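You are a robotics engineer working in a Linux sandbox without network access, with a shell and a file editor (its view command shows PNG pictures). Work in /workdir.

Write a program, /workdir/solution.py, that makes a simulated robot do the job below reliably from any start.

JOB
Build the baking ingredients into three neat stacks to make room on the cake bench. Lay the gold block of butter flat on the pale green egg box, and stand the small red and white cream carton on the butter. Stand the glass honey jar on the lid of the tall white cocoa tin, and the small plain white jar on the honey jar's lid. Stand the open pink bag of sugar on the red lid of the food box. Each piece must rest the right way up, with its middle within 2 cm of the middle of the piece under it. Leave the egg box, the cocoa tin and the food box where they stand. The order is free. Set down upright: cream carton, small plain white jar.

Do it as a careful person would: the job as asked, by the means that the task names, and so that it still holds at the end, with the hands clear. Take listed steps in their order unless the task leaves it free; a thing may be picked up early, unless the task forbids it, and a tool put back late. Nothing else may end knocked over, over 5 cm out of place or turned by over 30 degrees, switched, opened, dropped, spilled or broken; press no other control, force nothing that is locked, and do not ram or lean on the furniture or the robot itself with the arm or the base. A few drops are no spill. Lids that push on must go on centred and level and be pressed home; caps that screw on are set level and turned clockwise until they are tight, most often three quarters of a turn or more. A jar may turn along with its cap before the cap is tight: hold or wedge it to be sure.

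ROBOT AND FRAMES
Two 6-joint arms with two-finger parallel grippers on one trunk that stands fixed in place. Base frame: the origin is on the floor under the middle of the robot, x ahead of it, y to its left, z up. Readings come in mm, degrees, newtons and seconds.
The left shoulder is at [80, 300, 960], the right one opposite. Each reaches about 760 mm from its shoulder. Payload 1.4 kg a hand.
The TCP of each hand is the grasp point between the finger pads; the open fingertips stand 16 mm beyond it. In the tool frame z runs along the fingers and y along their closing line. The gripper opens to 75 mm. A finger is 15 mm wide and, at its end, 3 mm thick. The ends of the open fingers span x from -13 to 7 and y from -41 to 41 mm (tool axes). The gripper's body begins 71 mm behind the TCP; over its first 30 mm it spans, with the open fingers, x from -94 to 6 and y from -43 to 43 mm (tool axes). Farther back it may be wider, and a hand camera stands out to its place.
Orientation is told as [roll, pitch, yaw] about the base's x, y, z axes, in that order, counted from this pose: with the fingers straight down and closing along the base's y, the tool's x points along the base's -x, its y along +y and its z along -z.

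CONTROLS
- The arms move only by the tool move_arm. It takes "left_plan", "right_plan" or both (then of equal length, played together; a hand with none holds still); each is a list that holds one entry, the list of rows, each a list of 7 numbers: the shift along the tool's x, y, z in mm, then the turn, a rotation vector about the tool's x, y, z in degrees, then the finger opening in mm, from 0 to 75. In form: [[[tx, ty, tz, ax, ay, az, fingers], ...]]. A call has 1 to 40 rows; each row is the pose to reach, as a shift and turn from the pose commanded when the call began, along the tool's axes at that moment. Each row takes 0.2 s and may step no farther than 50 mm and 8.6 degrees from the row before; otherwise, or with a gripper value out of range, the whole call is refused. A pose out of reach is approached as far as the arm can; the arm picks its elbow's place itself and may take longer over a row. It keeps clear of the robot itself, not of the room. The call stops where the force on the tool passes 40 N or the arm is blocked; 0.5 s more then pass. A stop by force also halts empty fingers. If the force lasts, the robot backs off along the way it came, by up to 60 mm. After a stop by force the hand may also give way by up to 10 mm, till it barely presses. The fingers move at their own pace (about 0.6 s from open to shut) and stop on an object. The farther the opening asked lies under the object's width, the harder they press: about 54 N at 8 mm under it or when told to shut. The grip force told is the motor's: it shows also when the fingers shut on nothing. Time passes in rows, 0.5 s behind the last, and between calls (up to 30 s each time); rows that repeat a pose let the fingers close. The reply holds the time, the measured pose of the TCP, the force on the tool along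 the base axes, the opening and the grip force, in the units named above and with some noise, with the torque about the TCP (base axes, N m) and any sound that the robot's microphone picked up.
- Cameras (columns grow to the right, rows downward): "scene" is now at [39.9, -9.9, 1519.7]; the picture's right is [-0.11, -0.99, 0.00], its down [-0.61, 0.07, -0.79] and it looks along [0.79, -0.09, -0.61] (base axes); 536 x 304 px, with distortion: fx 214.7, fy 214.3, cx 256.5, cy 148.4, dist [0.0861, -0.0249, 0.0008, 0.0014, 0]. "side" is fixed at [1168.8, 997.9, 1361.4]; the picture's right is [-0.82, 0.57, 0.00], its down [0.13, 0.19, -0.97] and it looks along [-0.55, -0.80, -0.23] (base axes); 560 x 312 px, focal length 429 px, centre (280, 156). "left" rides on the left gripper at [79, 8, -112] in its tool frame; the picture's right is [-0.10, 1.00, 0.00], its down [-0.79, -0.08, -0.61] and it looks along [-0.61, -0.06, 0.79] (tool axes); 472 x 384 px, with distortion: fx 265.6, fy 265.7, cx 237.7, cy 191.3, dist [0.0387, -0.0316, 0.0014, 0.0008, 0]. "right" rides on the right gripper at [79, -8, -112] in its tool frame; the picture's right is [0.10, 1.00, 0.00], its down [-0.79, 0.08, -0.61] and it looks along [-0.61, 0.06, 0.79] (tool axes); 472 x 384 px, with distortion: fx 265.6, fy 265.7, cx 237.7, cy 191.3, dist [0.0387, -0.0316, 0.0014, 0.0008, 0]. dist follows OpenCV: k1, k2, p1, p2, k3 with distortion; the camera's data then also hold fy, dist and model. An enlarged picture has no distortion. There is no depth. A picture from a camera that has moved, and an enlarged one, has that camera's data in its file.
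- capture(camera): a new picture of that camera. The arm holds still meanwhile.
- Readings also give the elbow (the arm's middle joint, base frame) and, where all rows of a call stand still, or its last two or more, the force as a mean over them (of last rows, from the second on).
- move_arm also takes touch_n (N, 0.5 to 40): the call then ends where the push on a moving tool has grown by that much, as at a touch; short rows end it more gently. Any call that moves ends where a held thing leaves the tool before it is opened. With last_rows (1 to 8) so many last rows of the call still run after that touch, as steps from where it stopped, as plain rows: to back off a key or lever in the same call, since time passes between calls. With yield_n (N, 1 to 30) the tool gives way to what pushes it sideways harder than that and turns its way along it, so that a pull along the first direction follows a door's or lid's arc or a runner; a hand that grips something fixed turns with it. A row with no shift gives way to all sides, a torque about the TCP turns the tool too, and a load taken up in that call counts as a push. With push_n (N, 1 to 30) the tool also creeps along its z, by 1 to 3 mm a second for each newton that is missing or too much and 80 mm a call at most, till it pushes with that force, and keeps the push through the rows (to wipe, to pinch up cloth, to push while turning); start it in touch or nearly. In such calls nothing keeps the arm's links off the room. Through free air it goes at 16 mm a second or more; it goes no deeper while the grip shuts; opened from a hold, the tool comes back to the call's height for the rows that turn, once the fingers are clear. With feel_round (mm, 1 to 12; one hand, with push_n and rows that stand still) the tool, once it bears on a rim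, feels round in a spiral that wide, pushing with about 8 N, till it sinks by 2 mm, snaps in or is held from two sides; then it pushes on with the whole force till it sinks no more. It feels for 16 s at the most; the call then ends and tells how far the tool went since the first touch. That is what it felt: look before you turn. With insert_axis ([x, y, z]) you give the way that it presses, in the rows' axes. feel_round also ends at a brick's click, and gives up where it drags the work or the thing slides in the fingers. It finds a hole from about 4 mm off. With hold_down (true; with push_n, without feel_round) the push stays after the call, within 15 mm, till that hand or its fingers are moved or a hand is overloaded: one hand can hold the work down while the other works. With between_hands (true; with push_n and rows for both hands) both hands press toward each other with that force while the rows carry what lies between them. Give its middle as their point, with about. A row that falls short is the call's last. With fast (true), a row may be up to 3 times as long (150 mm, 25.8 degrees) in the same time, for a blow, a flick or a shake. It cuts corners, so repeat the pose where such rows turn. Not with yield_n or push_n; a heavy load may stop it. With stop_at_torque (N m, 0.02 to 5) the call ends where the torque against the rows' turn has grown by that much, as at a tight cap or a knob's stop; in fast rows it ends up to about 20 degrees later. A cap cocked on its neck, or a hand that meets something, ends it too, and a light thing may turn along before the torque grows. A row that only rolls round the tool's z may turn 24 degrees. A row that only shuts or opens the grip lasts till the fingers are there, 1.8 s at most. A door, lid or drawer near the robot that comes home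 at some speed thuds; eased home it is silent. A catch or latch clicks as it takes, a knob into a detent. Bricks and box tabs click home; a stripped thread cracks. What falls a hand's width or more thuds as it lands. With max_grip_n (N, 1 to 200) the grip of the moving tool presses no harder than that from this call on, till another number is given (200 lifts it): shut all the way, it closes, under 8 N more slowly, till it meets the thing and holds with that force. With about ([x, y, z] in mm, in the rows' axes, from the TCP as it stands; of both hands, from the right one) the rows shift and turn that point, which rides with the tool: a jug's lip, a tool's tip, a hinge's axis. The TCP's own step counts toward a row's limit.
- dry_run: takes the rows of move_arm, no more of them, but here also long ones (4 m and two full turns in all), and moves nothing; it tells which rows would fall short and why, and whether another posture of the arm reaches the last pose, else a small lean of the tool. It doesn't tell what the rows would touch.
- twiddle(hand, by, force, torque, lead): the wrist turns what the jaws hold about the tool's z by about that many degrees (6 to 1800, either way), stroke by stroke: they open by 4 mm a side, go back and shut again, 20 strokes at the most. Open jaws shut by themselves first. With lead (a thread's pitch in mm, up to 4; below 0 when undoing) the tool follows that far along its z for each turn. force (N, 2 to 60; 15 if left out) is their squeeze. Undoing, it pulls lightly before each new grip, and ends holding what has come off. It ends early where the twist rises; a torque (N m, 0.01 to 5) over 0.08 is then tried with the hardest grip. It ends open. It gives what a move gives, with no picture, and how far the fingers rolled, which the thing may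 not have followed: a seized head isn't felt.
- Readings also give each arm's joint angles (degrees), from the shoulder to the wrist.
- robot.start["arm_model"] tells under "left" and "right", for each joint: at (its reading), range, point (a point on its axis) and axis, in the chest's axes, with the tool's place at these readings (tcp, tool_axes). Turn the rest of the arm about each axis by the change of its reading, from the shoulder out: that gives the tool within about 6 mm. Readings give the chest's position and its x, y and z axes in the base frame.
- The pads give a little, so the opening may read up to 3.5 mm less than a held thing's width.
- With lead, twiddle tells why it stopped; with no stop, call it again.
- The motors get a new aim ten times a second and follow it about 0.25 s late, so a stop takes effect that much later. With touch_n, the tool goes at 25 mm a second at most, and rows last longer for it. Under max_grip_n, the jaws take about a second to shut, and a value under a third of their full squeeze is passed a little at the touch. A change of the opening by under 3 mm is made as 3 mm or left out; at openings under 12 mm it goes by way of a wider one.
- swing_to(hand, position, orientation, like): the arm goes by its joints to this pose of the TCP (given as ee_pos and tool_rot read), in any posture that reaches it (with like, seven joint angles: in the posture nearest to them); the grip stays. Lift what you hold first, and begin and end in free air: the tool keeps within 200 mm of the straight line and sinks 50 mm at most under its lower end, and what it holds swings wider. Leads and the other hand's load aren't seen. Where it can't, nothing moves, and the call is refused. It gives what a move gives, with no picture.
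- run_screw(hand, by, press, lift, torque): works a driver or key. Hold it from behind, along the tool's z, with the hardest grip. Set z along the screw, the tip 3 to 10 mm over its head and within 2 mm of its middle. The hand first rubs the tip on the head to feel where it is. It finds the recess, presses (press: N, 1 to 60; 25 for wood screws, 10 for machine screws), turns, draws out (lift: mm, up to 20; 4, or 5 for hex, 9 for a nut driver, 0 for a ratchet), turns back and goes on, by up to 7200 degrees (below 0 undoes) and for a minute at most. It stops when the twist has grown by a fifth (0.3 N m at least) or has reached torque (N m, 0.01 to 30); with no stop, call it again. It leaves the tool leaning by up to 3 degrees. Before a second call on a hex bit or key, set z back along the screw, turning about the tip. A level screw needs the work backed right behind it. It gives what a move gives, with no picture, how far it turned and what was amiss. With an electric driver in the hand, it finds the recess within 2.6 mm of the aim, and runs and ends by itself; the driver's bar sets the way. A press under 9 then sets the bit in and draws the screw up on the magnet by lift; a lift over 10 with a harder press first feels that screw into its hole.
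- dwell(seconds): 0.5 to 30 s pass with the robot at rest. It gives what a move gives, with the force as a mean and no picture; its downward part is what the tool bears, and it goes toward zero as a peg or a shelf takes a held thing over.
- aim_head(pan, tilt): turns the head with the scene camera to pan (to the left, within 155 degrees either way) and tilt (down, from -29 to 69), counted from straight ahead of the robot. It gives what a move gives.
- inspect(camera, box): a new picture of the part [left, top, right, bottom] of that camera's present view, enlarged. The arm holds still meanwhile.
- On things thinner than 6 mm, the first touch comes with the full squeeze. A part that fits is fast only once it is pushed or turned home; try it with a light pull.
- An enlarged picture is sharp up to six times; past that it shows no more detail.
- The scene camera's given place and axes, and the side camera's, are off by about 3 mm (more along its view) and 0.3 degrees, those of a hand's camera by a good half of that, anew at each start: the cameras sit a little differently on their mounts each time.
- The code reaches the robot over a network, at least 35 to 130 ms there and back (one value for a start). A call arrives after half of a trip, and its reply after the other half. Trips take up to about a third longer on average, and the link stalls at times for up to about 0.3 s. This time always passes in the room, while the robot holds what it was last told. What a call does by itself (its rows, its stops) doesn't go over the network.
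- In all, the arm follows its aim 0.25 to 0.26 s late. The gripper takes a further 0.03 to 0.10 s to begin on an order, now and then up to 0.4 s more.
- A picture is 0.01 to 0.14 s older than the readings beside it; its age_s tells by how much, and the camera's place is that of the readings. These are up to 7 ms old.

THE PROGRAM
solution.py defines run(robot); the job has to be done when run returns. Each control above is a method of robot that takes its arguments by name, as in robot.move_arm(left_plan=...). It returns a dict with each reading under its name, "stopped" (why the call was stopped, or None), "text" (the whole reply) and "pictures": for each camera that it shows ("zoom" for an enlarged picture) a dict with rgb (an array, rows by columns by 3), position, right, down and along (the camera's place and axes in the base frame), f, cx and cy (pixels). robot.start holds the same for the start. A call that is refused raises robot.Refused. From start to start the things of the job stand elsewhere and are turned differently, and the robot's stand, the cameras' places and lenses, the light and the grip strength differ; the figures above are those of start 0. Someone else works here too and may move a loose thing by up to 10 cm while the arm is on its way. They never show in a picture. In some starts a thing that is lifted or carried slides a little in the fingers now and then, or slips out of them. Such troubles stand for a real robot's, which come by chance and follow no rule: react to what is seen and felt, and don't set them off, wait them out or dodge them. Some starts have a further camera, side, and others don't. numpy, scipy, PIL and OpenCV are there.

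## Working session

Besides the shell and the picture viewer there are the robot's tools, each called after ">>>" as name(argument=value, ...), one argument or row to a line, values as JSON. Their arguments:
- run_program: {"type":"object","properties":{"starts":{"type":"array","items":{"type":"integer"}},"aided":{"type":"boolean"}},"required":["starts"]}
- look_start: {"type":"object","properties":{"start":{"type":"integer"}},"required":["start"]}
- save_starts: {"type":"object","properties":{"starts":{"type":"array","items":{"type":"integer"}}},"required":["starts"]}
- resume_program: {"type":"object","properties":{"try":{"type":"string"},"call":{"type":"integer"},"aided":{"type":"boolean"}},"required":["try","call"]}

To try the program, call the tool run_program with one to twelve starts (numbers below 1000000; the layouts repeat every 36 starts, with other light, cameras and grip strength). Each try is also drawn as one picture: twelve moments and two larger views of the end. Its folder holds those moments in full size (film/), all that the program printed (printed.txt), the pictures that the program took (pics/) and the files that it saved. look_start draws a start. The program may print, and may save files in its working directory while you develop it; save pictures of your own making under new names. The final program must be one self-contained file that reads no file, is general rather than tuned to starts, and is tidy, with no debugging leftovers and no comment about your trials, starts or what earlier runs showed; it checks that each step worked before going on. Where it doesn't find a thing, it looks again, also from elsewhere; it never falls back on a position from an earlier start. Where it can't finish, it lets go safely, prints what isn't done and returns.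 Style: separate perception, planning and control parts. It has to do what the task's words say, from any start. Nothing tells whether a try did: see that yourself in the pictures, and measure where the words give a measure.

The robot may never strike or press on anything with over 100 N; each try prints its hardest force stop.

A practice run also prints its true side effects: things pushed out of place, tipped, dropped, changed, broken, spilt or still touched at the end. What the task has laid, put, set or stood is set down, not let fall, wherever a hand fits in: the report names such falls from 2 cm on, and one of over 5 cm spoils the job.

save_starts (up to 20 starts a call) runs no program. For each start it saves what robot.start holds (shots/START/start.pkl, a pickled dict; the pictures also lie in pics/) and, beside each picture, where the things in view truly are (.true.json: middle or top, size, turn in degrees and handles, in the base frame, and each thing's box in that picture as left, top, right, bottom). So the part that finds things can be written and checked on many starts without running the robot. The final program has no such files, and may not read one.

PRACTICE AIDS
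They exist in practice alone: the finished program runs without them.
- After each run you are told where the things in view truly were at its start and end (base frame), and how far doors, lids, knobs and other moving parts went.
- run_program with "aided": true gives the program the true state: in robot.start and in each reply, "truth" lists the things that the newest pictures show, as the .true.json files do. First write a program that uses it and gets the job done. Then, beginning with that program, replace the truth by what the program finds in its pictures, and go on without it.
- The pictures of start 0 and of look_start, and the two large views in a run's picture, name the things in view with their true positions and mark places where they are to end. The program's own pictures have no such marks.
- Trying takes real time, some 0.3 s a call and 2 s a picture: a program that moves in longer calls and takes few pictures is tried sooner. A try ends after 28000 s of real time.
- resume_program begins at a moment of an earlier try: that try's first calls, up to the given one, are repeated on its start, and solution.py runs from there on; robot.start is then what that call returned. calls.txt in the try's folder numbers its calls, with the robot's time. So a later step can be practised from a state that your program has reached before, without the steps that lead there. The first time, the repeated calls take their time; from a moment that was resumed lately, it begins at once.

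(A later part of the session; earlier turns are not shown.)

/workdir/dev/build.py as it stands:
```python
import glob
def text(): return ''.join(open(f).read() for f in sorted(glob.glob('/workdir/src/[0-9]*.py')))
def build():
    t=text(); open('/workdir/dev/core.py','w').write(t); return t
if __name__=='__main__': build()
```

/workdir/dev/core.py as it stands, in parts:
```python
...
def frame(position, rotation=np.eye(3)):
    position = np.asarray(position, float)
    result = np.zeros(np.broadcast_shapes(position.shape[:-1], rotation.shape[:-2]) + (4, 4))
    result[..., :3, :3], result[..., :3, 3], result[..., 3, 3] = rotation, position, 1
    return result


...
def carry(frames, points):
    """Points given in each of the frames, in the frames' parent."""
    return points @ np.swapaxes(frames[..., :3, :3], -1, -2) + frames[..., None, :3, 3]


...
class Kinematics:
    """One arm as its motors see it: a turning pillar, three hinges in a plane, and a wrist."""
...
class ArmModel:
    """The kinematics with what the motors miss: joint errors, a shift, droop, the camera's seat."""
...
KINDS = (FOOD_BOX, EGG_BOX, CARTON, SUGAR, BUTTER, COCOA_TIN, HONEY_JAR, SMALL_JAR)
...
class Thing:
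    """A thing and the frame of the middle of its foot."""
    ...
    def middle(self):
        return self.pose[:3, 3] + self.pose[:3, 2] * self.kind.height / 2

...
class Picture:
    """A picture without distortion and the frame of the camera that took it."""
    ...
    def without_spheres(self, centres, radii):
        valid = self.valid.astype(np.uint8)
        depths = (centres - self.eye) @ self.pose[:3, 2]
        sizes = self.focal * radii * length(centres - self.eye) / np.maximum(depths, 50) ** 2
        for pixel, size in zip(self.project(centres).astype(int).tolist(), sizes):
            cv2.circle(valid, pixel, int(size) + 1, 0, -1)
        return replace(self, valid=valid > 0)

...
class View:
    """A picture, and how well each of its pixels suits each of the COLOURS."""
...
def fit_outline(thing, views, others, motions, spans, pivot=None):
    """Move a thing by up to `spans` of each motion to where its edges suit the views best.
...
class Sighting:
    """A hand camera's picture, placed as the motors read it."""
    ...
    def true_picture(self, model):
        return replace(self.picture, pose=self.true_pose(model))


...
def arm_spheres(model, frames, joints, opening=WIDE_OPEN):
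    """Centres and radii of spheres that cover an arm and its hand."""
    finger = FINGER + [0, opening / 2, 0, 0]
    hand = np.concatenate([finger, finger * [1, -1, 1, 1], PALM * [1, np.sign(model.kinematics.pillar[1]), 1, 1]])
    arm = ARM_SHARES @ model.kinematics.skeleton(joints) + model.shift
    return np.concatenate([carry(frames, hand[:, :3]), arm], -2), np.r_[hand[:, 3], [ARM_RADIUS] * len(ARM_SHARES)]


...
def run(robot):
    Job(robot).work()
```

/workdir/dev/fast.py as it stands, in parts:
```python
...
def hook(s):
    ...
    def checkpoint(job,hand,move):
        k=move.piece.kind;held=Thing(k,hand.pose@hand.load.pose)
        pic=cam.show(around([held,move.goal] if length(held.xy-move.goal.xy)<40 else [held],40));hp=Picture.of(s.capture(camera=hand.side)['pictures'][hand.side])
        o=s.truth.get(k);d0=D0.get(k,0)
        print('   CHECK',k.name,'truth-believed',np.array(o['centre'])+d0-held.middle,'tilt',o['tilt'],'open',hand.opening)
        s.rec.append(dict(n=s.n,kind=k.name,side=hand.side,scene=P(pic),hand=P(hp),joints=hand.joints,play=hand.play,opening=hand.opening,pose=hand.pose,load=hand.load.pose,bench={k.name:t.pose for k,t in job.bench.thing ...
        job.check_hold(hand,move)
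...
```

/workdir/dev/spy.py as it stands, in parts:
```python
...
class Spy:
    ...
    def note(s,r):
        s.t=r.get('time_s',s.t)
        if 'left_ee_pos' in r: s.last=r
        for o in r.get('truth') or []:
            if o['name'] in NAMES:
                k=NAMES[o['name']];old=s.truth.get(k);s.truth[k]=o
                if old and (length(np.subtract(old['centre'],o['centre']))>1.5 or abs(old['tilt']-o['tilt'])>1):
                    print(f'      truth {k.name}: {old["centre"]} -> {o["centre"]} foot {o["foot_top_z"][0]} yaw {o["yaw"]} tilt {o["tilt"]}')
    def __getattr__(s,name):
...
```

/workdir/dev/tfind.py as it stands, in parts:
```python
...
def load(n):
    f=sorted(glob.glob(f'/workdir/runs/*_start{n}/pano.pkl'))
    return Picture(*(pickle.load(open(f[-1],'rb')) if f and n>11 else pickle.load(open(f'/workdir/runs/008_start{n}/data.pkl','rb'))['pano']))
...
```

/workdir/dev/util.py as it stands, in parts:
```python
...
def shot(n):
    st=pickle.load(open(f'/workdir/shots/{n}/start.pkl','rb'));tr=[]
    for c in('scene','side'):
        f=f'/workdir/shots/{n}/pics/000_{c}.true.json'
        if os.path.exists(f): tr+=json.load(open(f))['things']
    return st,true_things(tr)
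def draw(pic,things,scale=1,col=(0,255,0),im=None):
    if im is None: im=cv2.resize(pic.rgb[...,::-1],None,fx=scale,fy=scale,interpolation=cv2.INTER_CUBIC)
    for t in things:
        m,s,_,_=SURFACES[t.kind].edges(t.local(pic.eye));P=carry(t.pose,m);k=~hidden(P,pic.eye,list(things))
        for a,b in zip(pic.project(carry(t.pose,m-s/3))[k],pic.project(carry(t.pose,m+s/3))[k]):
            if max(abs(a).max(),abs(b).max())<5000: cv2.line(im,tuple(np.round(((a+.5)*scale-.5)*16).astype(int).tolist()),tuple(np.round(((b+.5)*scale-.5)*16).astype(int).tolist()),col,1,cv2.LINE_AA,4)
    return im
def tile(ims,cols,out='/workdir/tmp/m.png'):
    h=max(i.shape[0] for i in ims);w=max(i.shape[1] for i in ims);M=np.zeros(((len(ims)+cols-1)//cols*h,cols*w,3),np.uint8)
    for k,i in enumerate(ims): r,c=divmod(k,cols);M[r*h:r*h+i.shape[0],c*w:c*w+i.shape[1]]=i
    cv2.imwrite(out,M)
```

>>> run_program(
  starts=[6,7,8,9,10,11],
  aided=true,
)

```text
start 6: the program ran to its end; ended at 220 s after 106 calls; force stops 0; side effects: none; picture: runs/020_start6/film.png
truly, at the start (base frame, mm): butter pack middle [513.0, 207.0, 930.0], turned 0.0 degrees; egg box middle [670.0, 284.0, 945.0], turned -109.0 degrees; light cream carton middle [509.0, 289.0, 976.0], turned -90.0 degrees; honey jar middle [519.0, -114.0, 958.0], turned 31.0 degrees; lid middle [684.0, -135.0, 1030.0], turned 80.0 degrees; small jar middle [580.0, -230.0, 943.0], turned -90.0 degrees; lid middle [519.0, -114.0, 1002.0], turned 31.0 degrees; bag of sugar middle [595.0, -16.0, 979.0], turned 0.0 degrees; lid middle [710.0, 10.0, 969.0], turned -90.0 degrees; jar lid middle [580.0, -230.0, 973.0], turned -90.0 degrees; lid middle [509.0, 289.0, 1041.0], turned -90.0 degrees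; top tool unit drawer middle [712.0, -235.0, 780.0], slid to 0.0 (shut 0.0, open 475.0); cocoa tin middle [684.0, -135.0, 973.0], turned 80.0 degrees; second tool unit drawer middle [712.0, -235.0, 636.0], slid to 0.0 (shut 0.0, open 475.0); right tin cupboard door middle [514.0, 216.0, 511.0], turned to 0.0 degrees (shut 0.0, open 108.0); food box middle [710.0, 10.0, 940.0], turned -90.0 degrees
truly, at the end (base frame, mm): butter pack middle [670.0, 286.0, 1000.0], turned -54.0 degrees; egg box middle [670.0, 284.0, 945.0], turned -109.0 degrees; light cream carton middle [668.0, 285.0, 1086.0], turned -90.0 degrees; honey jar middle [684.0, -134.0, 1087.0], turned 24.0 degrees; lid middle [684.0, -135.0, 1030.0], turned 80.0 degrees; small jar middle [685.0, -135.0, 1172.0], turned -78.0 degrees; lid middle [684.0, -134.0, 1132.0], turned 24.0 degrees; bag of sugar middle [707.0, 13.0, 1047.0], turned -24.0 degrees; lid middle [710.0, 10.0, 969.0], turned -90.0 degrees
truly, parts that move: top tool unit drawer slides from 0 (shut) to 475 (open) mm: 0 at the start, 0 to 0 on the way, 0 at the end; second tool unit drawer slides from 0 (shut) to 475 (open) mm: 0 at the start, 0 to 0 on the way, 0 at the end; right tin cupboard door turns from 0 (shut) to 108 (open) degrees: 0 at the start, 0 to 0 on the way, 0 at the end; turntable plate turns from 0 (shut) to 360 (open) degrees: 0 at the start, 0 to 0 on the way, 0 at the end
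/workdir/dev/spy.py:46: RuntimeWarning: divide by zero encountered in divide
  s=h._sag(h.joints);return f' W{((h.kinematics.inverse(h.command)[0]-h.joints-h.bias)/s*h.load.kind.weight)[1:4]}'

start 7: the program ran to its end; ended at 212 s after 106 calls; force stops 0; side effects: none; picture: runs/020_start7/film.png
truly, at the start (base frame, mm): butter pack middle [421.0, 38.0, 930.0], turned 0.0 degrees; egg box middle [590.0, 164.0, 945.0], turned -101.0 degrees; light cream carton middle [413.0, 140.0, 976.0], turned -122.0 degrees; honey jar middle [408.0, -165.0, 958.0], turned -109.0 degrees; lid middle [596.0, -232.0, 1030.0], turned 79.0 degrees; small jar middle [480.0, -280.0, 943.0], turned -90.0 degrees; lid middle [408.0, -165.0, 1002.0], turned -109.0 degrees; bag of sugar middle [444.0, -71.0, 979.0], turned 0.0 degrees; lid middle [610.0, -40.0, 969.0], turned -90.0 degrees; jar lid middle [480.0, -280.0, 973.0], turned -90.0 degrees; lid middle [413.0, 140.0, 1041.0], turned -122.0 degrees; cocoa tin middle [596.0, -232.0, 973.0], turned 79.0 degrees; top tool unit drawer middle [612.0, -285.0, 780.0], slid to 0.0 (shut 0.0, open 475.0); second tool unit drawer middle [612.0, -285.0, 636.0], slid to 0.0 (shut 0.0, open 475.0); food box middle [610.0, -40.0, 940.0], turned -90.0 degrees; right tin cupboard door middle [414.0, 166.0, 511.0], turned to 0.0 degrees (shut 0.0, open 108.0)
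truly, at the end (base frame, mm): butter pack middle [586.0, 167.0, 1000.0], turned -36.0 degrees; egg box middle [590.0, 164.0, 945.0], turned -101.0 degrees; light cream carton middle [587.0, 169.0, 1086.0], turned -102.0 degrees; honey jar middle [597.0, -232.0, 1087.0], turned -121.0 degrees; lid middle [596.0, -232.0, 1030.0], turned 79.0 degrees; small jar middle [599.0, -231.0, 1172.0], turned -84.0 degrees; lid middle [597.0, -232.0, 1132.0], turned -121.0 degrees; bag of sugar middle [610.0, -42.0, 1047.0], turned 24.0 degrees; lid middle [610.0, -40.0, 969.0], turned -90.0 degrees
truly, parts that move: top tool unit drawer slides from 0 (shut) to 475 (open) mm: 0 at the start, 0 to 0 on the way, 0 at the end; second tool unit drawer slides from 0 (shut) to 475 (open) mm: 0 at the start, 0 to 0 on the way, 0 at the end; right tin cupboard door turns from 0 (shut) to 108 (open) degrees: 0 at the start, 0 to 0 on the way, 0 at the end; turntable plate turns from 0 (shut) to 360 (open) degrees: -0.4 at the start, -0.4 to -0.4 on the way, -0.4 at the end
/workdir/dev/spy.py:46: RuntimeWarning: divide by zero encountered in divide
  s=h._sag(h.joints);return f' W{((h.kinematics.inverse(h.command)[0]-h.joints-h.bias)/s*h.load.kind.weight)[1:4]}'

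start 8: the program ran to its end; ended at 210 s after 106 calls; force stops 0; side effects: none; picture: runs/020_start8/film.png
truly, at the start (base frame, mm): butter pack middle [467.0, 22.0, 930.0], turned 0.0 degrees; egg box middle [620.0, 160.0, 945.0], turned -90.0 degrees; light cream carton middle [503.0, 256.0, 976.0], turned -19.0 degrees; honey jar middle [481.0, -178.0, 958.0], turned 6.0 degrees; lid middle [643.0, -266.0, 1030.0], turned 165.0 degrees; small jar middle [530.0, -280.0, 943.0], turned -90.0 degrees; lid middle [481.0, -178.0, 1002.0], turned 6.0 degrees; bag of sugar middle [507.0, -56.0, 979.0], turned 0.0 degrees; lid middle [660.0, -40.0, 969.0], turned -90.0 degrees; jar lid middle [530.0, -280.0, 973.0], turned -90.0 degrees; lid middle [503.0, 256.0, 1041.0], turned -20.0 degrees; cocoa tin middle [643.0, -266.0, 973.0], turned 165.0 degrees; top tool unit drawer middle [662.0, -285.0, 780.0], slid to 0.0 (shut 0.0, open 475.0); right tin cupboard door middle [464.0, 166.0, 511.0], turned to 0.0 degrees (shut 0.0, open 108.0); second tool unit drawer middle [662.0, -285.0, 636.0], slid to 0.0 (shut 0.0, open 475.0); left tin cupboard door middle [464.0, 464.0, 511.0], turned to 0.0 degrees (shut 0.0, open 108.0)
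truly, at the end (base frame, mm): butter pack middle [618.0, 160.0, 1000.0], turned -11.0 degrees; egg box middle [620.0, 160.0, 945.0], turned -90.0 degrees; light cream carton middle [615.0, 160.0, 1086.0], turned -13.0 degrees; honey jar middle [646.0, -273.0, 1087.0], turned -6.0 degrees; lid middle [643.0, -266.0, 1030.0], turned 165.0 degrees; small jar middle [644.0, -273.0, 1172.0], turned -90.0 degrees; lid middle [646.0, -273.0, 1132.0], turned -6.0 degrees; bag of sugar middle [662.0, -46.0, 1047.0], turned 24.0 degrees; lid middle [657.0, -41.0, 969.0], turned -90.0 degrees
truly, parts that move: top tool unit drawer slides from 0 (shut) to 475 (open) mm: 0 at the start, 0 to 0 on the way, 0 at the end; right tin cupboard door turns from 0 (shut) to 108 (open) degrees: 0 at the start, 0 to 0 on the way, 0 at the end; second tool unit drawer slides from 0 (shut) to 475 (open) mm: 0 at the start, 0 to 0 on the way, 0 at the end; left tin cupboard door turns from 0 (shut) to 108 (open) degrees: 0 at the start, 0 to 0 on the way, 0 at the end; turntable plate turns from 0 (shut) to 360 (open) degrees: 0 at the start, 0 to 0 on the way, 0 at the end
/workdir/dev/spy.py:46: RuntimeWarning: divide by zero encountered in divide
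  s=h._sag(h.joints);return f' W{((h.kinematics.inverse(h.command)[0]-h.joints-h.bias)/s*h.load.kind.weight)[1:4]}'

start 9: the program ran to its end; ended at 266 s after 121 calls; force stops 0; side effects: none; picture: runs/020_start9/film.png
truly, at the start (base frame, mm): butter pack middle [530.0, 142.0, 930.0], turned 0.0 degrees; egg box middle [677.0, 257.0, 945.0], turned -92.0 degrees; light cream carton middle [530.0, 268.0, 976.0], turned 139.0 degrees; honey jar middle [560.0, -130.0, 958.0], turned -90.0 degrees; lid middle [680.0, -214.0, 1030.0], turned -94.0 degrees; lid middle [560.0, -130.0, 1002.0], turned -90.0 degrees; bag of sugar middle [597.0, -46.0, 979.0], turned 0.0 degrees; lid middle [710.0, 10.0, 969.0], turned -90.0 degrees; jar lid middle [580.0, -230.0, 973.0], turned -90.0 degrees; lid middle [530.0, 268.0, 1041.0], turned 139.0 degrees; cocoa tin middle [680.0, -214.0, 973.0], turned -94.0 degrees; top tool unit drawer middle [712.0, -235.0, 780.0], slid to 0.0 (shut 0.0, open 475.0); second tool unit drawer middle [712.0, -235.0, 636.0], slid to 0.0 (shut 0.0, open 475.0); right tin cupboard door middle [514.0, 216.0, 511.0], turned to 0.0 degrees (shut 0.0, open 108.0); food box middle [710.0, 10.0, 940.0], turned -90.0 degrees
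truly, at the end (base frame, mm): butter pack middle [676.0, 258.0, 1000.0], turned 48.0 degrees; egg box middle [677.0, 257.0, 945.0], turned -91.0 degrees; light cream carton middle [677.0, 259.0, 1086.0], turned 180.0 degrees; honey jar middle [678.0, -216.0, 1087.0], turned -105.0 degrees; lid middle [680.0, -214.0, 1030.0], turned -94.0 degrees; lid middle [678.0, -216.0, 1132.0], turned -105.0 degrees; bag of sugar middle [707.0, 15.0, 1047.0], turned -24.0 degrees; lid middle [710.0, 10.0, 969.0], turned -90.0 degrees
truly, parts that move: top tool unit drawer slides from 0 (shut) to 475 (open) mm: 0 at the start, 0 to 0 on the way, 0 at the end; second tool unit drawer slides from 0 (shut) to 475 (open) mm: 0 at the start, 0 to 0 on the way, 0 at the end; right tin cupboard door turns from 0 (shut) to 108 (open) degrees: 0 at the start, 0 to 0 on the way, 0 at the end; turntable plate turns from 0 (shut) to 360 (open) degrees: 0 at the start, 0 to 0 on the way, 0 at the end
/workdir/dev/spy.py:46: RuntimeWarning: divide by zero encountered in divide
  s=h._sag(h.joints);return f' W{((h.kinematics.inverse(h.command)[0]-h.joints-h.bias)/s*h.load.kind.weight)[1:4]}'

start 10: the program ran to its end; ended at 220 s after 111 calls; force stops 0; side effects: none; picture: runs/020_start10/film.png
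truly, at the start (base frame, mm): butter pack middle [470.0, 99.0, 930.0], turned 0.0 degrees; egg box middle [632.0, 228.0, 945.0], turned 81.0 degrees; light cream carton middle [497.0, 281.0, 976.0], turned 48.0 degrees; honey jar middle [538.0, -148.0, 958.0], turned 172.0 degrees; lid middle [665.0, -167.0, 1030.0], turned -162.0 degrees; small jar middle [530.0, -230.0, 943.0], turned -90.0 degrees; lid middle [538.0, -148.0, 1002.0], turned 172.0 degrees; bag of sugar middle [527.0, -64.0, 979.0], turned 0.0 degrees; lid middle [660.0, 10.0, 969.0], turned -90.0 degrees; lid middle [497.0, 281.0, 1041.0], turned 48.0 degrees; jar lid middle [530.0, -230.0, 973.0], turned -90.0 degrees; top tool unit drawer middle [662.0, -235.0, 780.0], slid to 0.0 (shut 0.0, open 475.0); cocoa tin middle [665.0, -167.0, 973.0], turned -162.0 degrees; right tin cupboard door middle [464.0, 216.0, 511.0], turned to 0.0 degrees (shut 0.0, open 108.0); second tool unit drawer middle [662.0, -235.0, 636.0], slid to 0.0 (shut 0.0, open 475.0)
truly, at the end (base frame, mm): butter pack middle [631.0, 227.0, 1000.0], turned 30.0 degrees; egg box middle [632.0, 228.0, 945.0], turned 81.0 degrees; light cream carton middle [632.0, 227.0, 1086.0], turned 84.0 degrees; honey jar middle [665.0, -170.0, 1087.0], turned -165.0 degrees; lid middle [665.0, -167.0, 1030.0], turned -162.0 degrees; small jar middle [665.0, -173.0, 1172.0], turned -78.0 degrees; lid middle [665.0, -170.0, 1132.0], turned -165.0 degrees; bag of sugar middle [661.0, 6.0, 1047.0], turned 24.0 degrees; lid middle [660.0, 10.0, 969.0], turned -90.0 degrees
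truly, parts that move: top tool unit drawer slides from 0 (shut) to 475 (open) mm: 0 at the start, 0 to 0 on the way, 0 at the end; right tin cupboard door turns from 0 (shut) to 108 (open) degrees: 0 at the start, 0 to 0 on the way, 0 at the end; second tool unit drawer slides from 0 (shut) to 475 (open) mm: 0 at the start, 0 to 0 on the way, 0 at the end; turntable plate turns from 0 (shut) to 360 (open) degrees: 0 at the start, 0 to 0 on the way, 0 at the end
/workdir/dev/spy.py:46: RuntimeWarning: divide by zero encountered in divide
  s=h._sag(h.joints);return f' W{((h.kinematics.inverse(h.command)[0]-h.joints-h.bias)/s*h.load.kind.weight)[1:4]}'

start 11: the program ran to its end; ended at 280 s after 135 calls; force stops 0; side effects: none; picture: runs/020_start11/film.png
truly, at the start (base frame, mm): butter pack middle [568.0, 35.0, 930.0], turned 0.0 degrees; egg box middle [639.0, 284.0, 945.0], turned -47.0 degrees; light cream carton middle [521.0, 133.0, 976.0], turned -106.0 degrees; honey jar middle [548.0, -163.0, 958.0], turned 137.0 degrees; lid middle [677.0, -337.0, 1030.0], turned 36.0 degrees; small jar middle [580.0, -280.0, 943.0], turned -90.0 degrees; lid middle [548.0, -163.0, 1002.0], turned 137.0 degrees; bag of sugar middle [555.0, -49.0, 979.0], turned 0.0 degrees; lid middle [710.0, -40.0, 969.0], turned -90.0 degrees; jar lid middle [580.0, -280.0, 973.0], turned -90.0 degrees; lid middle [521.0, 133.0, 1041.0], turned -106.0 degrees; cocoa tin middle [677.0, -337.0, 973.0], turned 36.0 degrees; top tool unit drawer middle [712.0, -285.0, 780.0], slid to 0.0 (shut 0.0, open 475.0); second tool unit drawer middle [712.0, -285.0, 636.0], slid to 0.0 (shut 0.0, open 475.0); food box middle [710.0, -40.0, 940.0], turned -90.0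 degrees; right tin cupboard door middle [514.0, 166.0, 511.0], turned to 0.0 degrees (shut 0.0, open 108.0)
truly, at the end (base frame, mm): butter pack middle [639.0, 285.0, 1000.0], turned 0.0 degrees; egg box middle [639.0, 284.0, 945.0], turned -48.0 degrees; light cream carton middle [639.0, 288.0, 1086.0], turned -90.0 degrees; honey jar middle [676.0, -339.0, 1087.0], turned 109.0 degrees; lid middle [677.0, -337.0, 1030.0], turned 36.0 degrees; small jar middle [675.0, -339.0, 1172.0], turned -96.0 degrees; lid middle [676.0, -339.0, 1132.0], turned 109.0 degrees; bag of sugar middle [713.0, -45.0, 1047.0], turned 23.0 degrees; lid middle [710.0, -40.0, 969.0], turned -90.0 degrees
truly, parts that move: top tool unit drawer slides from 0 (shut) to 475 (open) mm: 0 at the start, 0 to 0 on the way, 0 at the end; second tool unit drawer slides from 0 (shut) to 475 (open) mm: 0 at the start, 0 to 0 on the way, 0 at the end; right tin cupboard door turns from 0 (shut) to 108 (open) degrees: 0 at the start, 0 to 0 on the way, 0 at the end; turntable plate turns from 0 (shut) to 360 (open) degrees: 0 at the start, 0 to 0 on the way, 0 at the end
/workdir/dev/spy.py:46: RuntimeWarning: divide by zero encountered in divide
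  s=h._sag(h.joints);return f' W{((h.kinematics.inverse(h.command)[0]-h.joints-h.bias)/s*h.load.kind.weight)[1:4]}'
```

```bash
cd /workdir; for s in 6 7 8 9 10 11; do echo "== $s"; grep -E "Trouble|!|Error" runs/020_start$s/log.txt | cut -c1-150; grep -E "CHECK" runs/020_start$s/log.txt | sed -E 's/ +/ /g; s/truth-believed//; s/CHECK//; s/open.*//' | awk '{s=$0; gsub(/[][]/," ",s); n=split(s,a," "); if (a[n]>2 || a[n-2]<-7) print $0}'; done; grep -E "MOVE" runs/020_start9/log.txt runs/020_start11/log.txt | cut -c1-160;  grep -A16 "MOVE small" runs/020_start9/log.txt | grep -E "truth|CHECK|fingers"| cut -c1-200; grep -A20 "MOVE bag" runs/020_start8/log.txt | tail -12| sed -E 's/ +/ /g'| cut -c1-200
```

```text
== 6
== 7
== 8
  bag of sugar  [-0.8 -6.2 -4.7] tilt 3 
== 9
Trouble: the butter has been moved.
      ! stopped stopped in row 13 (left hand): the held thing left the tool; the commanded pose is now the measured one
Trouble: the left arm stopped: stopped in row 13 (left hand): the held thing left the tool; the commanded pose is now the measured one.
  cream carton  [ -1. 0.1 -13. ] tilt 1 
  cream carton  [ -1. 0.4 -10.7] tilt 1 
== 10
== 11
Trouble: the butter has been moved.
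  butter  [ 0.6 4. -2.3] tilt 3 
  butter  [-2.4 0.9 -3.5] tilt 5 
  butter  [-2.1 1. -0.8] tilt 7 
  cream carton  [ -1. 1.5 -15.7] tilt 1 
  cream carton  [ -1.3 0.5 -13.4] tilt 2 
runs/020_start9/log.txt:[  10.8 #5] MOVE butter:left grip[26.  0. 80.] pick[530. 142. 936.   0.] place[ 677.  257. 1006.   48.] cost 4.6
runs/020_start9/log.txt:[  32.0 #13] MOVE butter:left grip[26.  0. 80.] pick[534.  84. 936.   1.] place[ 677.  257. 1006.   48.] cost 5.0
runs/020_start9/log.txt:[  73.4 #35] MOVE cream carton:left grip[75.  0. 75.] pick[530. 268. 985. -41.] place[ 676.   258.  1094.5    0. ] cost 2.2
runs/020_start9/log.txt:[ 113.9 #55] MOVE honey jar:right grip[50.  0. 85.] pick[ 560. -130.  960.   24.] place[ 680.  -214.  1088.5    6. ] cost 2.6
runs/020_start9/log.txt:[ 150.6 #69] MOVE bag of sugar:left grip[75. 18. 80.] pick[579. -46. 985.   0.] place[ 693.6   17.3 1053.   -24. ] cost 5.5
runs/020_start9/log.txt:[ 184.1 #82] MOVE bag of sugar:left grip[85. 18. 85.] pick[574. -44. 995.   0.] place[ 693.6   17.3 1063.   -24. ] cost 4.7
runs/020_start9/log.txt:[ 223.2 #97] MOVE small jar:right grip[35.  0. 80.] pick[ 580. -230.  945.    0.] place[ 678. -215. 1172.    6.] cost 4.9
runs/020_start11/log.txt:[  10.8 #5] MOVE honey jar:right grip[50.  0. 70.] pick[ 548. -163.  960.   18.] place[ 677.  -337.  1088.5   -6. ] cost 0.0
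runs/020_start11/log.txt:[  47.6 #21] MOVE bag of sugar:right grip[75.  0. 85.] pick[555. -49. 985.   0.] place[ 710.  -40. 1053.   24.] cost 1.2
runs/020_start11/log.txt:[  86.9 #37] MOVE cream carton:left grip[75.  0. 65.] pick[521. 133. 985. -16.] place[567.5 141.  985.  -18. ] cost 0.0 PARK
runs/020_start11/log.txt:[ 131.8 #59] MOVE butter:left grip[26.  0. 75.] pick[568.  35. 936.   0.] place[ 639.  284. 1006.    0.] cost 1.1
runs/020_start11/log.txt:[ 152.5 #67] MOVE butter:left grip[26.  0. 75.] pick[573. -60. 936.   0.] place[ 639.  284. 1006.    0.] cost 1.6
runs/020_start11/log.txt:[ 200.8 #92] MOVE cream carton:left grip[75.  0. 65.] pick[569. 141. 985. -18.] place[ 639.   285.  1094.5    0. ] cost 0.0
runs/020_start11/log.txt:[ 240.0 #113] MOVE small jar:right grip[35.  0. 80.] pick[ 580. -280.  945.    0.] place[ 676. -339. 1172.   -6.] cost 2.1
[ 242.1 #107]  fingers (0.0,) {'max_grip_n': 35} r at[ 580.1 -230.6  944.8] err[-0.1  0.6  0.2  0.1 -0.   0.1] dq[-0.2 -0.4 -0.3  0.2 -0.5  0.3] gap 4  open 55.8 f[-0.2  0.1 -0.5] 32.9
   CHECK small jar truth-believed [-0.7 -0.  -2.3] tilt 0 open 55.8
      truth small jar: [581.0, -229.0, 974.0] -> [677.0, -215.0, 1201.0] foot 1168.0 yaw -84.0 tilt 0
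[ 67.1 #29] go 1 10.0 r at[506.6 -56. 986.3] err[ 0.4 -0. -1.3 0.1 -0.1 0.1] dq[ 0.1 -0.6 -0.8 0.1 0.1 -0.1] gap 10 open 75.1 f[ 1.1 0.6 -3.6] 
[ 67.1 #29] settled 1.3 F [4.1 6.5 7.2 1.7 4.9 4.4] b [ 0.7 -1.3 -1.3 0.8 1.1 -0.5]
[ 69.6 #30] fingers (0.0,) {'max_grip_n': 50} r at[506.1 -55. 986.3] err[ 0.9 -1. -1.3 -0. -0.1 -0.1] dq[-0. -0.6 -0.8 0.1 0.3 -0.2] gap 10 open 59.5 f[ 2.4 1.5 -0.6] 53.1
 truth bag of sugar: [506.0, -57.0, 979.0] -> [659.0, -46.0, 1049.0] foot 977.0 yaw 24.0 tilt 3
 truth food box: [660.0, -40.0, 940.0] -> [659.0, -40.0, 941.0] foot 910.0 yaw -90.0 tilt 2
[ 77.4 #31] go 7 10.0 r at[ 659.6 -39.9 1060.7] err[ 0.4 -0.1 -10.7 -1. 1.3 0. ] dq[-0.2 1.2 0.5 1.2 -0.3 -0.7] gap 22 open 59.5 f[1.3 1.1 4.1] 
 CHECK bag of sugar truth-believed [-0.8 -6.2 -4.7] tilt 3 open 59.5
 truth food box: [659.0, -40.0, 941.0] -> [656.0, -41.0, 941.0] foot 910.0 yaw -90.0 tilt 2
[ 78.5 #34] go 1 10.0 r at[ 659. -40.5 1060.5] err[ 0.6 0.5 0.1 -0. -0. 0. ] dq[ 0.2 0.1 -1.1 0.3 0.2 -0.4] gap 7 open 59.5 f[-2.1 -1.1 -2.8] 
 truth bag of sugar: [658.0, -46.0, 1048.0] -> [662.0, -46.0, 1047.0] foot 978.0 yaw 24.0 tilt 0
 truth food box: [656.0, -41.0, 941.0] -> [657.0, -41.0, 940.0] foot 910.0 yaw -90.0 tilt 0
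[ 80.0 #35] fingers (75.0,) {} r at[ 659. -40.2 1061.2] err[ 0.7 0.3 -0.5 -0.1 0.1 -0.1] dq[ 0.2 0.2 -1.1 0.5 0.4 -0.4] gap 6 open 75.1 f[-2. -1. -1.2] 0.0
```

View /workdir/runs/020_start9/film.png

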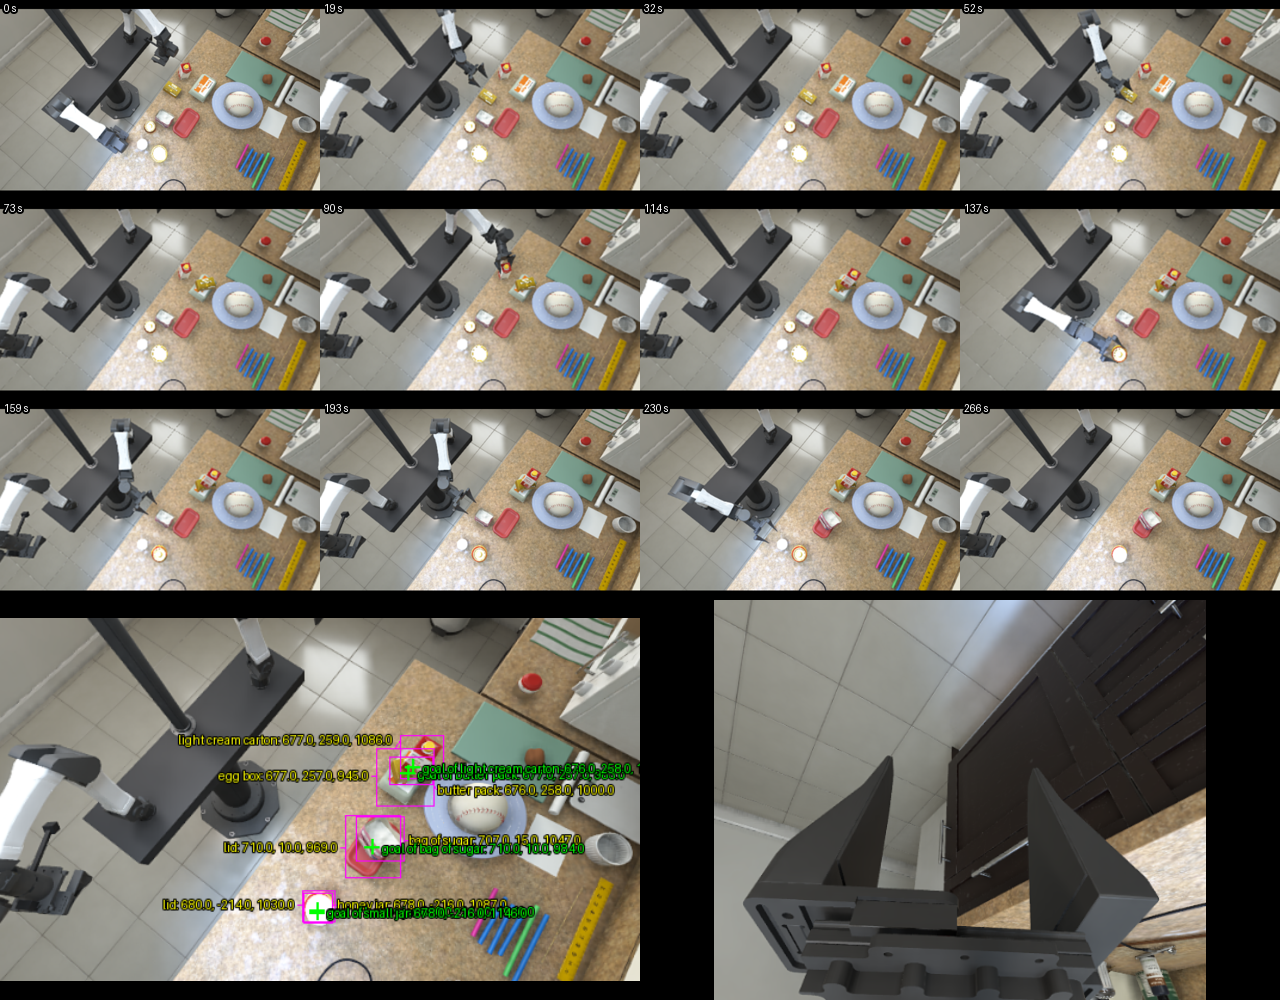

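```bash
cd /workdir; cat > dev/thold.py <<'E'
from util import *
K={k.name:k for k in KINDS}
def recs(run):
    n=int(run.split('start')[-1]);st,_=shot(n);D=pickle.load(open('/workdir/tmp/models.pkl','rb'))[n]
    chest=frame(st['chest position'],np.array(st['chest axes']).T)
    for r in pickle.load(open(f'/workdir/runs/{run}/rec.pkl','rb')):
        m=ArmModel(Kinematics(st['arm_model'][r['side']],chest),D['errors'][r['side']])
        r['model']=m;r['hp']=Sighting(Picture(*r['hand']),r['joints'],r['play']).true_picture(m);r['sp']=Picture(*r['scene'])
        r['held']=Thing(K[r['kind']],r['pose']@r['load']);yield r
if __name__=='__main__':
    ims=[]
    R=list(recs('020_start11'))
    for i in (0,1,2,5,7,8,9,11):
        r=R[i];print(i,r['kind'])
        ims.append(draw(r['hp'],[r['held']],0.8))
    for i in (2,5,9,11):
        r=R[i];s=300/max(r['sp'].rgb.shape[:2]);ims.append(draw(r['sp'],[r['held']],s))
    tile(ims,4)
E
cd dev; python3 thold.py
```

```text
0 honey jar
1 bag of sugar
2 cream carton
5 butter
7 butter
8 cream carton
9 cream carton
11 small jar
```

View /workdir/tmp/m.png

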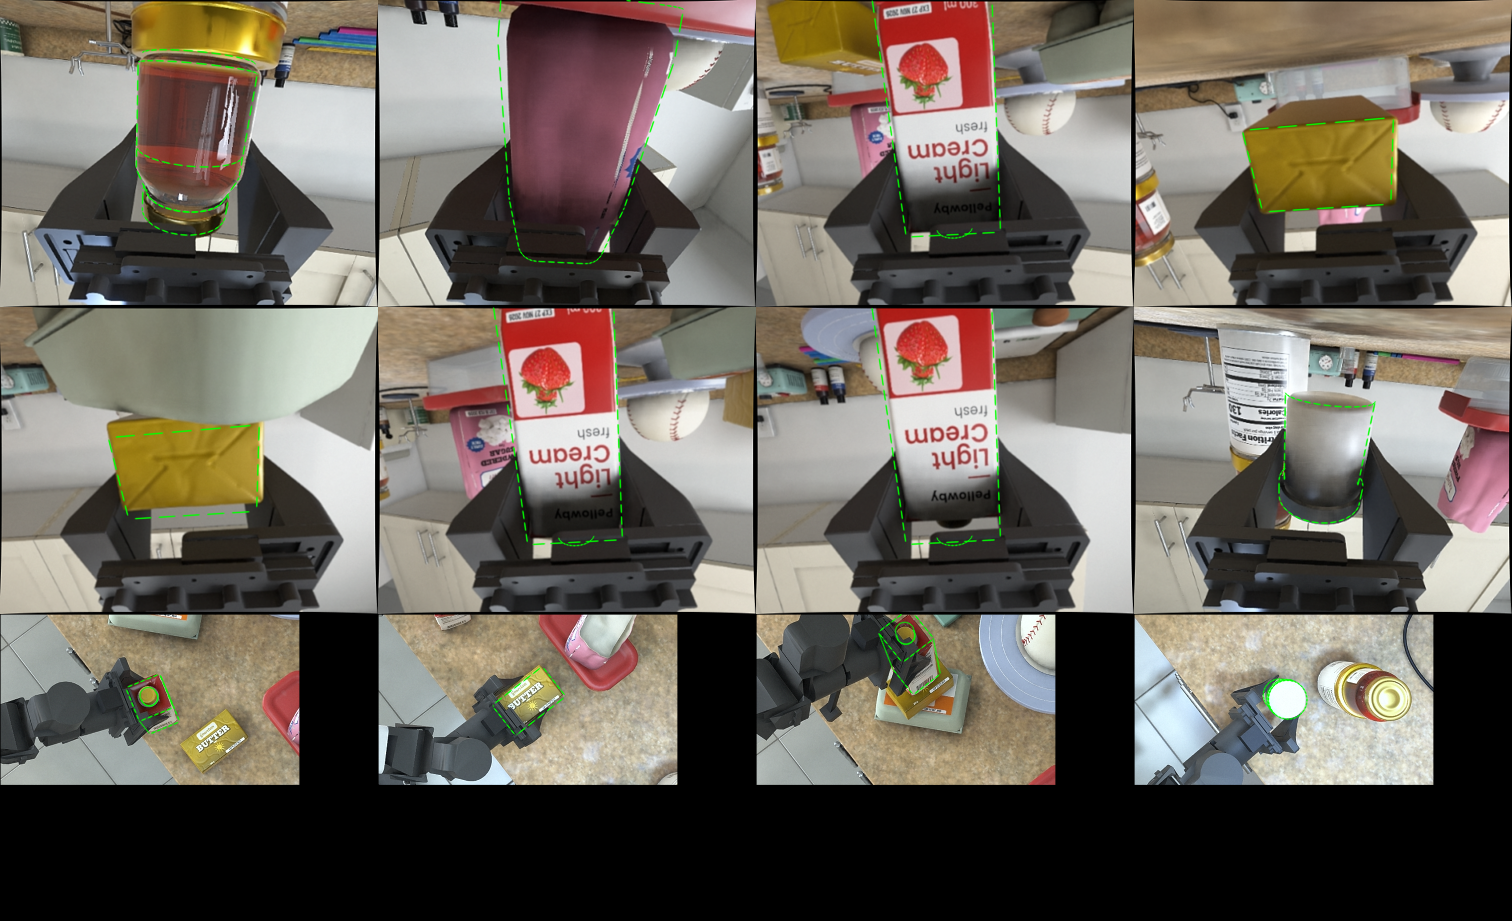

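```bash
cd /workdir/dev; export OMP_NUM_THREADS=1; cat > thold2.py <<'E'
from thold import *
def views(r):
    v=r['hp'].valid.copy();v[305:]=False
    c,rad=arm_spheres(r['model'],r['pose'],r['joints'],r['opening'])
    return View(r['sp'].without_spheres(c,rad+2)),View(replace(r['hp'],valid=v))
def face_slide(ref,cur,kind,load,hand_ref,hand_cur):
    pass
res={}
for run in sorted(glob.glob('/workdir/runs/019_*')+glob.glob('/workdir/runs/020_*')):
    for r in recs(run.split('/')[-1]):
        k=K[r['kind']]
        if k not in (CARTON,SMALL_JAR,BUTTER,HONEY_JAR): continue
        o=r['truth'][k.name]
        if o['size'][2]<20 or o['centre'][2]-r['held'].middle[2]>20: continue
        V=views(r);others=[Thing(K[n],p) for n,p in r['bench'].items() if n!=k.name]
        true=o['foot_top_z'][0]-r['held'].foot
        for name,vs in (('scene',V[:1]),('hand',V[1:]),('both',V)):
            for s in (0,20,40):
                g=Thing(k,frame((s-20)*Z)@r['held'].pose)
                t,q,seen=fit_outline(g,vs,others,np.eye(6)[[2,0,1]],[28,5,5])
                res.setdefault((k.name,name),[]).append(t.foot-r['held'].foot-true)
for key,e in res.items():
    e=np.array(e);print(key,len(e),'med',np.median(e).round(1),'>6:',(abs(e)>6).sum(),'>12:',(abs(e)>12).sum(),'>20',(abs(e)>20).sum())
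E
time timeout 550 python3 thold2.py
```

```text
('honey jar', 'scene') 42 med -7.5 >6: 32 >12: 16 >20 6
('honey jar', 'hand') 42 med 6.4 >6: 26 >12: 1 >20 1
('honey jar', 'both') 42 med 4.6 >6: 19 >12: 0 >20 0
('butter', 'scene') 108 med 2.5 >6: 55 >12: 27 >20 11
('butter', 'hand') 108 med 1.2 >6: 0 >12: 0 >20 0
('butter', 'both') 108 med 2.0 >6: 4 >12: 0 >20 0
('cream carton', 'scene') 117 med -3.3 >6: 60 >12: 17 >20 1
('cream carton', 'hand') 117 med 2.4 >6: 70 >12: 40 >20 38
('cream carton', 'both') 117 med 2.3 >6: 63 >12: 21 >20 5
('small jar', 'scene') 108 med -6.1 >6: 79 >12: 43 >20 18
('small jar', 'hand') 108 med 1.9 >6: 61 >12: 34 >20 26
('small jar', 'both') 108 med 0.9 >6: 63 >12: 32 >20 21
real	0m27.969s
user	0m28.454s
sys	0m0.694s
```

```bash
cd /workdir/dev; cat tcal.py | head -30; cat tfind.py; cat > tmask.py <<'E'
from thold import *
ims=[]
for run,idx in (('020_start11',(0,5)),('019_start2',(3,10))):
  R=list(recs(run))
  for i in idx:
    r=R[i];f=FINGER+[0,r['opening']/2,0,0];f=np.concatenate([f,f*[1,-1,1,1]])
    p=r['hp'].without_spheres(carry(r['pose'],f[:,:3]),f[:,3]+2);v=p.valid.copy();v[300:]=False
    im=p.rgb[...,::-1].copy();im[~v]=im[~v]//2+np.uint8([0,0,90]);ims.append(im)
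tile(ims,4)
E
python3 tmask.py
```

```text
from util import *
D=pickle.load(open('/workdir/tmp/play.pkl','rb'));S=pickle.load(open('/workdir/tmp/scene_true.pkl','rb'))
ST=[PARKED,(270, 280, 1070, 25, 50, 90), (260, 180, 1250, -30, 65, 90), (490, 200, 1170, -40, 70, 90),(380, 250, 1130, -10, 30, 0), (520, 170, 1145, -45, 52, -90), (480, 280, 1200, 15, 45, -70),(440, 380, 1210, 0, 75, -95)]
def calibrate(n,side,skip=(),aligned=False):
    d=pickle.load(open(f'/workdir/runs/008_start{n}/data.pkl','rb'));st,T=shot(n)
    K=Kinematics(st['arm_model'][side],frame(st['chest position'],np.array(st['chest axes']).T))
    pano=Picture(*d['pano'])
    if aligned: pano.pose=pano.pose@nudge(S[n])
    cal=Calibration(K,Grain(pano));sg=[s for s in d['sight'] if s[0]==side];ss=on_side(side,ST);out=[]
    for i,(_,q,p) in enumerate(sg):
        a,b=ss[i],ss[i+1];qs=cal.model.solve(stance_frames(np.array([b+(a-b)*.06,b])))[0]
        s=Sighting(Picture(*p),q,np.clip(qs[0]-qs[1],-ArmModel.PLAY,ArmModel.PLAY));out.append(s)
    cal.add_all([s for i,s in enumerate(out) if i not in skip])
    return cal,out
if __name__=='__main__':
  for skip in((),(1,),(1,6)):
    for n,O in D.items():
        t=time.time();cal,_=calibrate(n,'right',skip,True);M=cal.model;E=[]
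        for o in O:
            if o['tag'][0]=='rand' and o['sd'][2]<1:
                s=Sighting(Picture(None,o['read'],0,0,0),o['q'],np.clip(o['prev']-o['q'],-M.PLAY,M.PLAY));tcp=np.linalg.inv(o['read'])@o['tool']
                E.append(pose_gap(o['true']@tcp,s.true_pose(M)@tcp))
        print(skip,n,len(cal.fixes),np.mean(E,0),np.std(E,0),'%.1fs'%(time.time()-t))
from util import *
def load(n):
    f=sorted(glob.glob(f'/workdir/runs/*_start{n}/pano.pkl'))
    return Picture(*(pickle.load(open(f[-1],'rb')) if f and n>11 else pickle.load(open(f'/workdir/runs/008_start{n}/data.pkl','rb'))['pano']))
if __name__=='__main__':
  for n in map(int,sys.argv[1:]):
    st,T=shot(n);p=load(n);t=time.time();V=View(p,colour_cast(p));e=find_edge(p);B=Bench(e)
    places=grid(np.arange(340,860,8.),np.arange(-520,500,8.),COUNTER_Z).reshape(-1,3);places=places[B.depth(places)>10]
    line=f'{n:2d} e{e[0]-T[FOOD_BOX].xy[0]:.0f} {e[1]:.3f}';off=[]
    for k in KINDS:
        f,b=find(k,places,[V],B.others())
        far=places[length(places[:,:2]-T[k].xy)>45];f2,b2=find(k,far,[V],B.others())
        if f is None: line+=f' | {k.name[:4]} NONE';continue
        B=B.with_thing(f);off.append(f.xy-T[k].xy)
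        line+=f' | {k.name[:4]} {b:.2f}/{b2:.2f} {length(off[-1]-off[0]):.1f}'+(f' {wrap(f.yaw-T[k].yaw,k.symmetry):.0f}d' if k.symmetry else '')
    print(line,'%.0fs'%(time.time()-t),flush=True)
```

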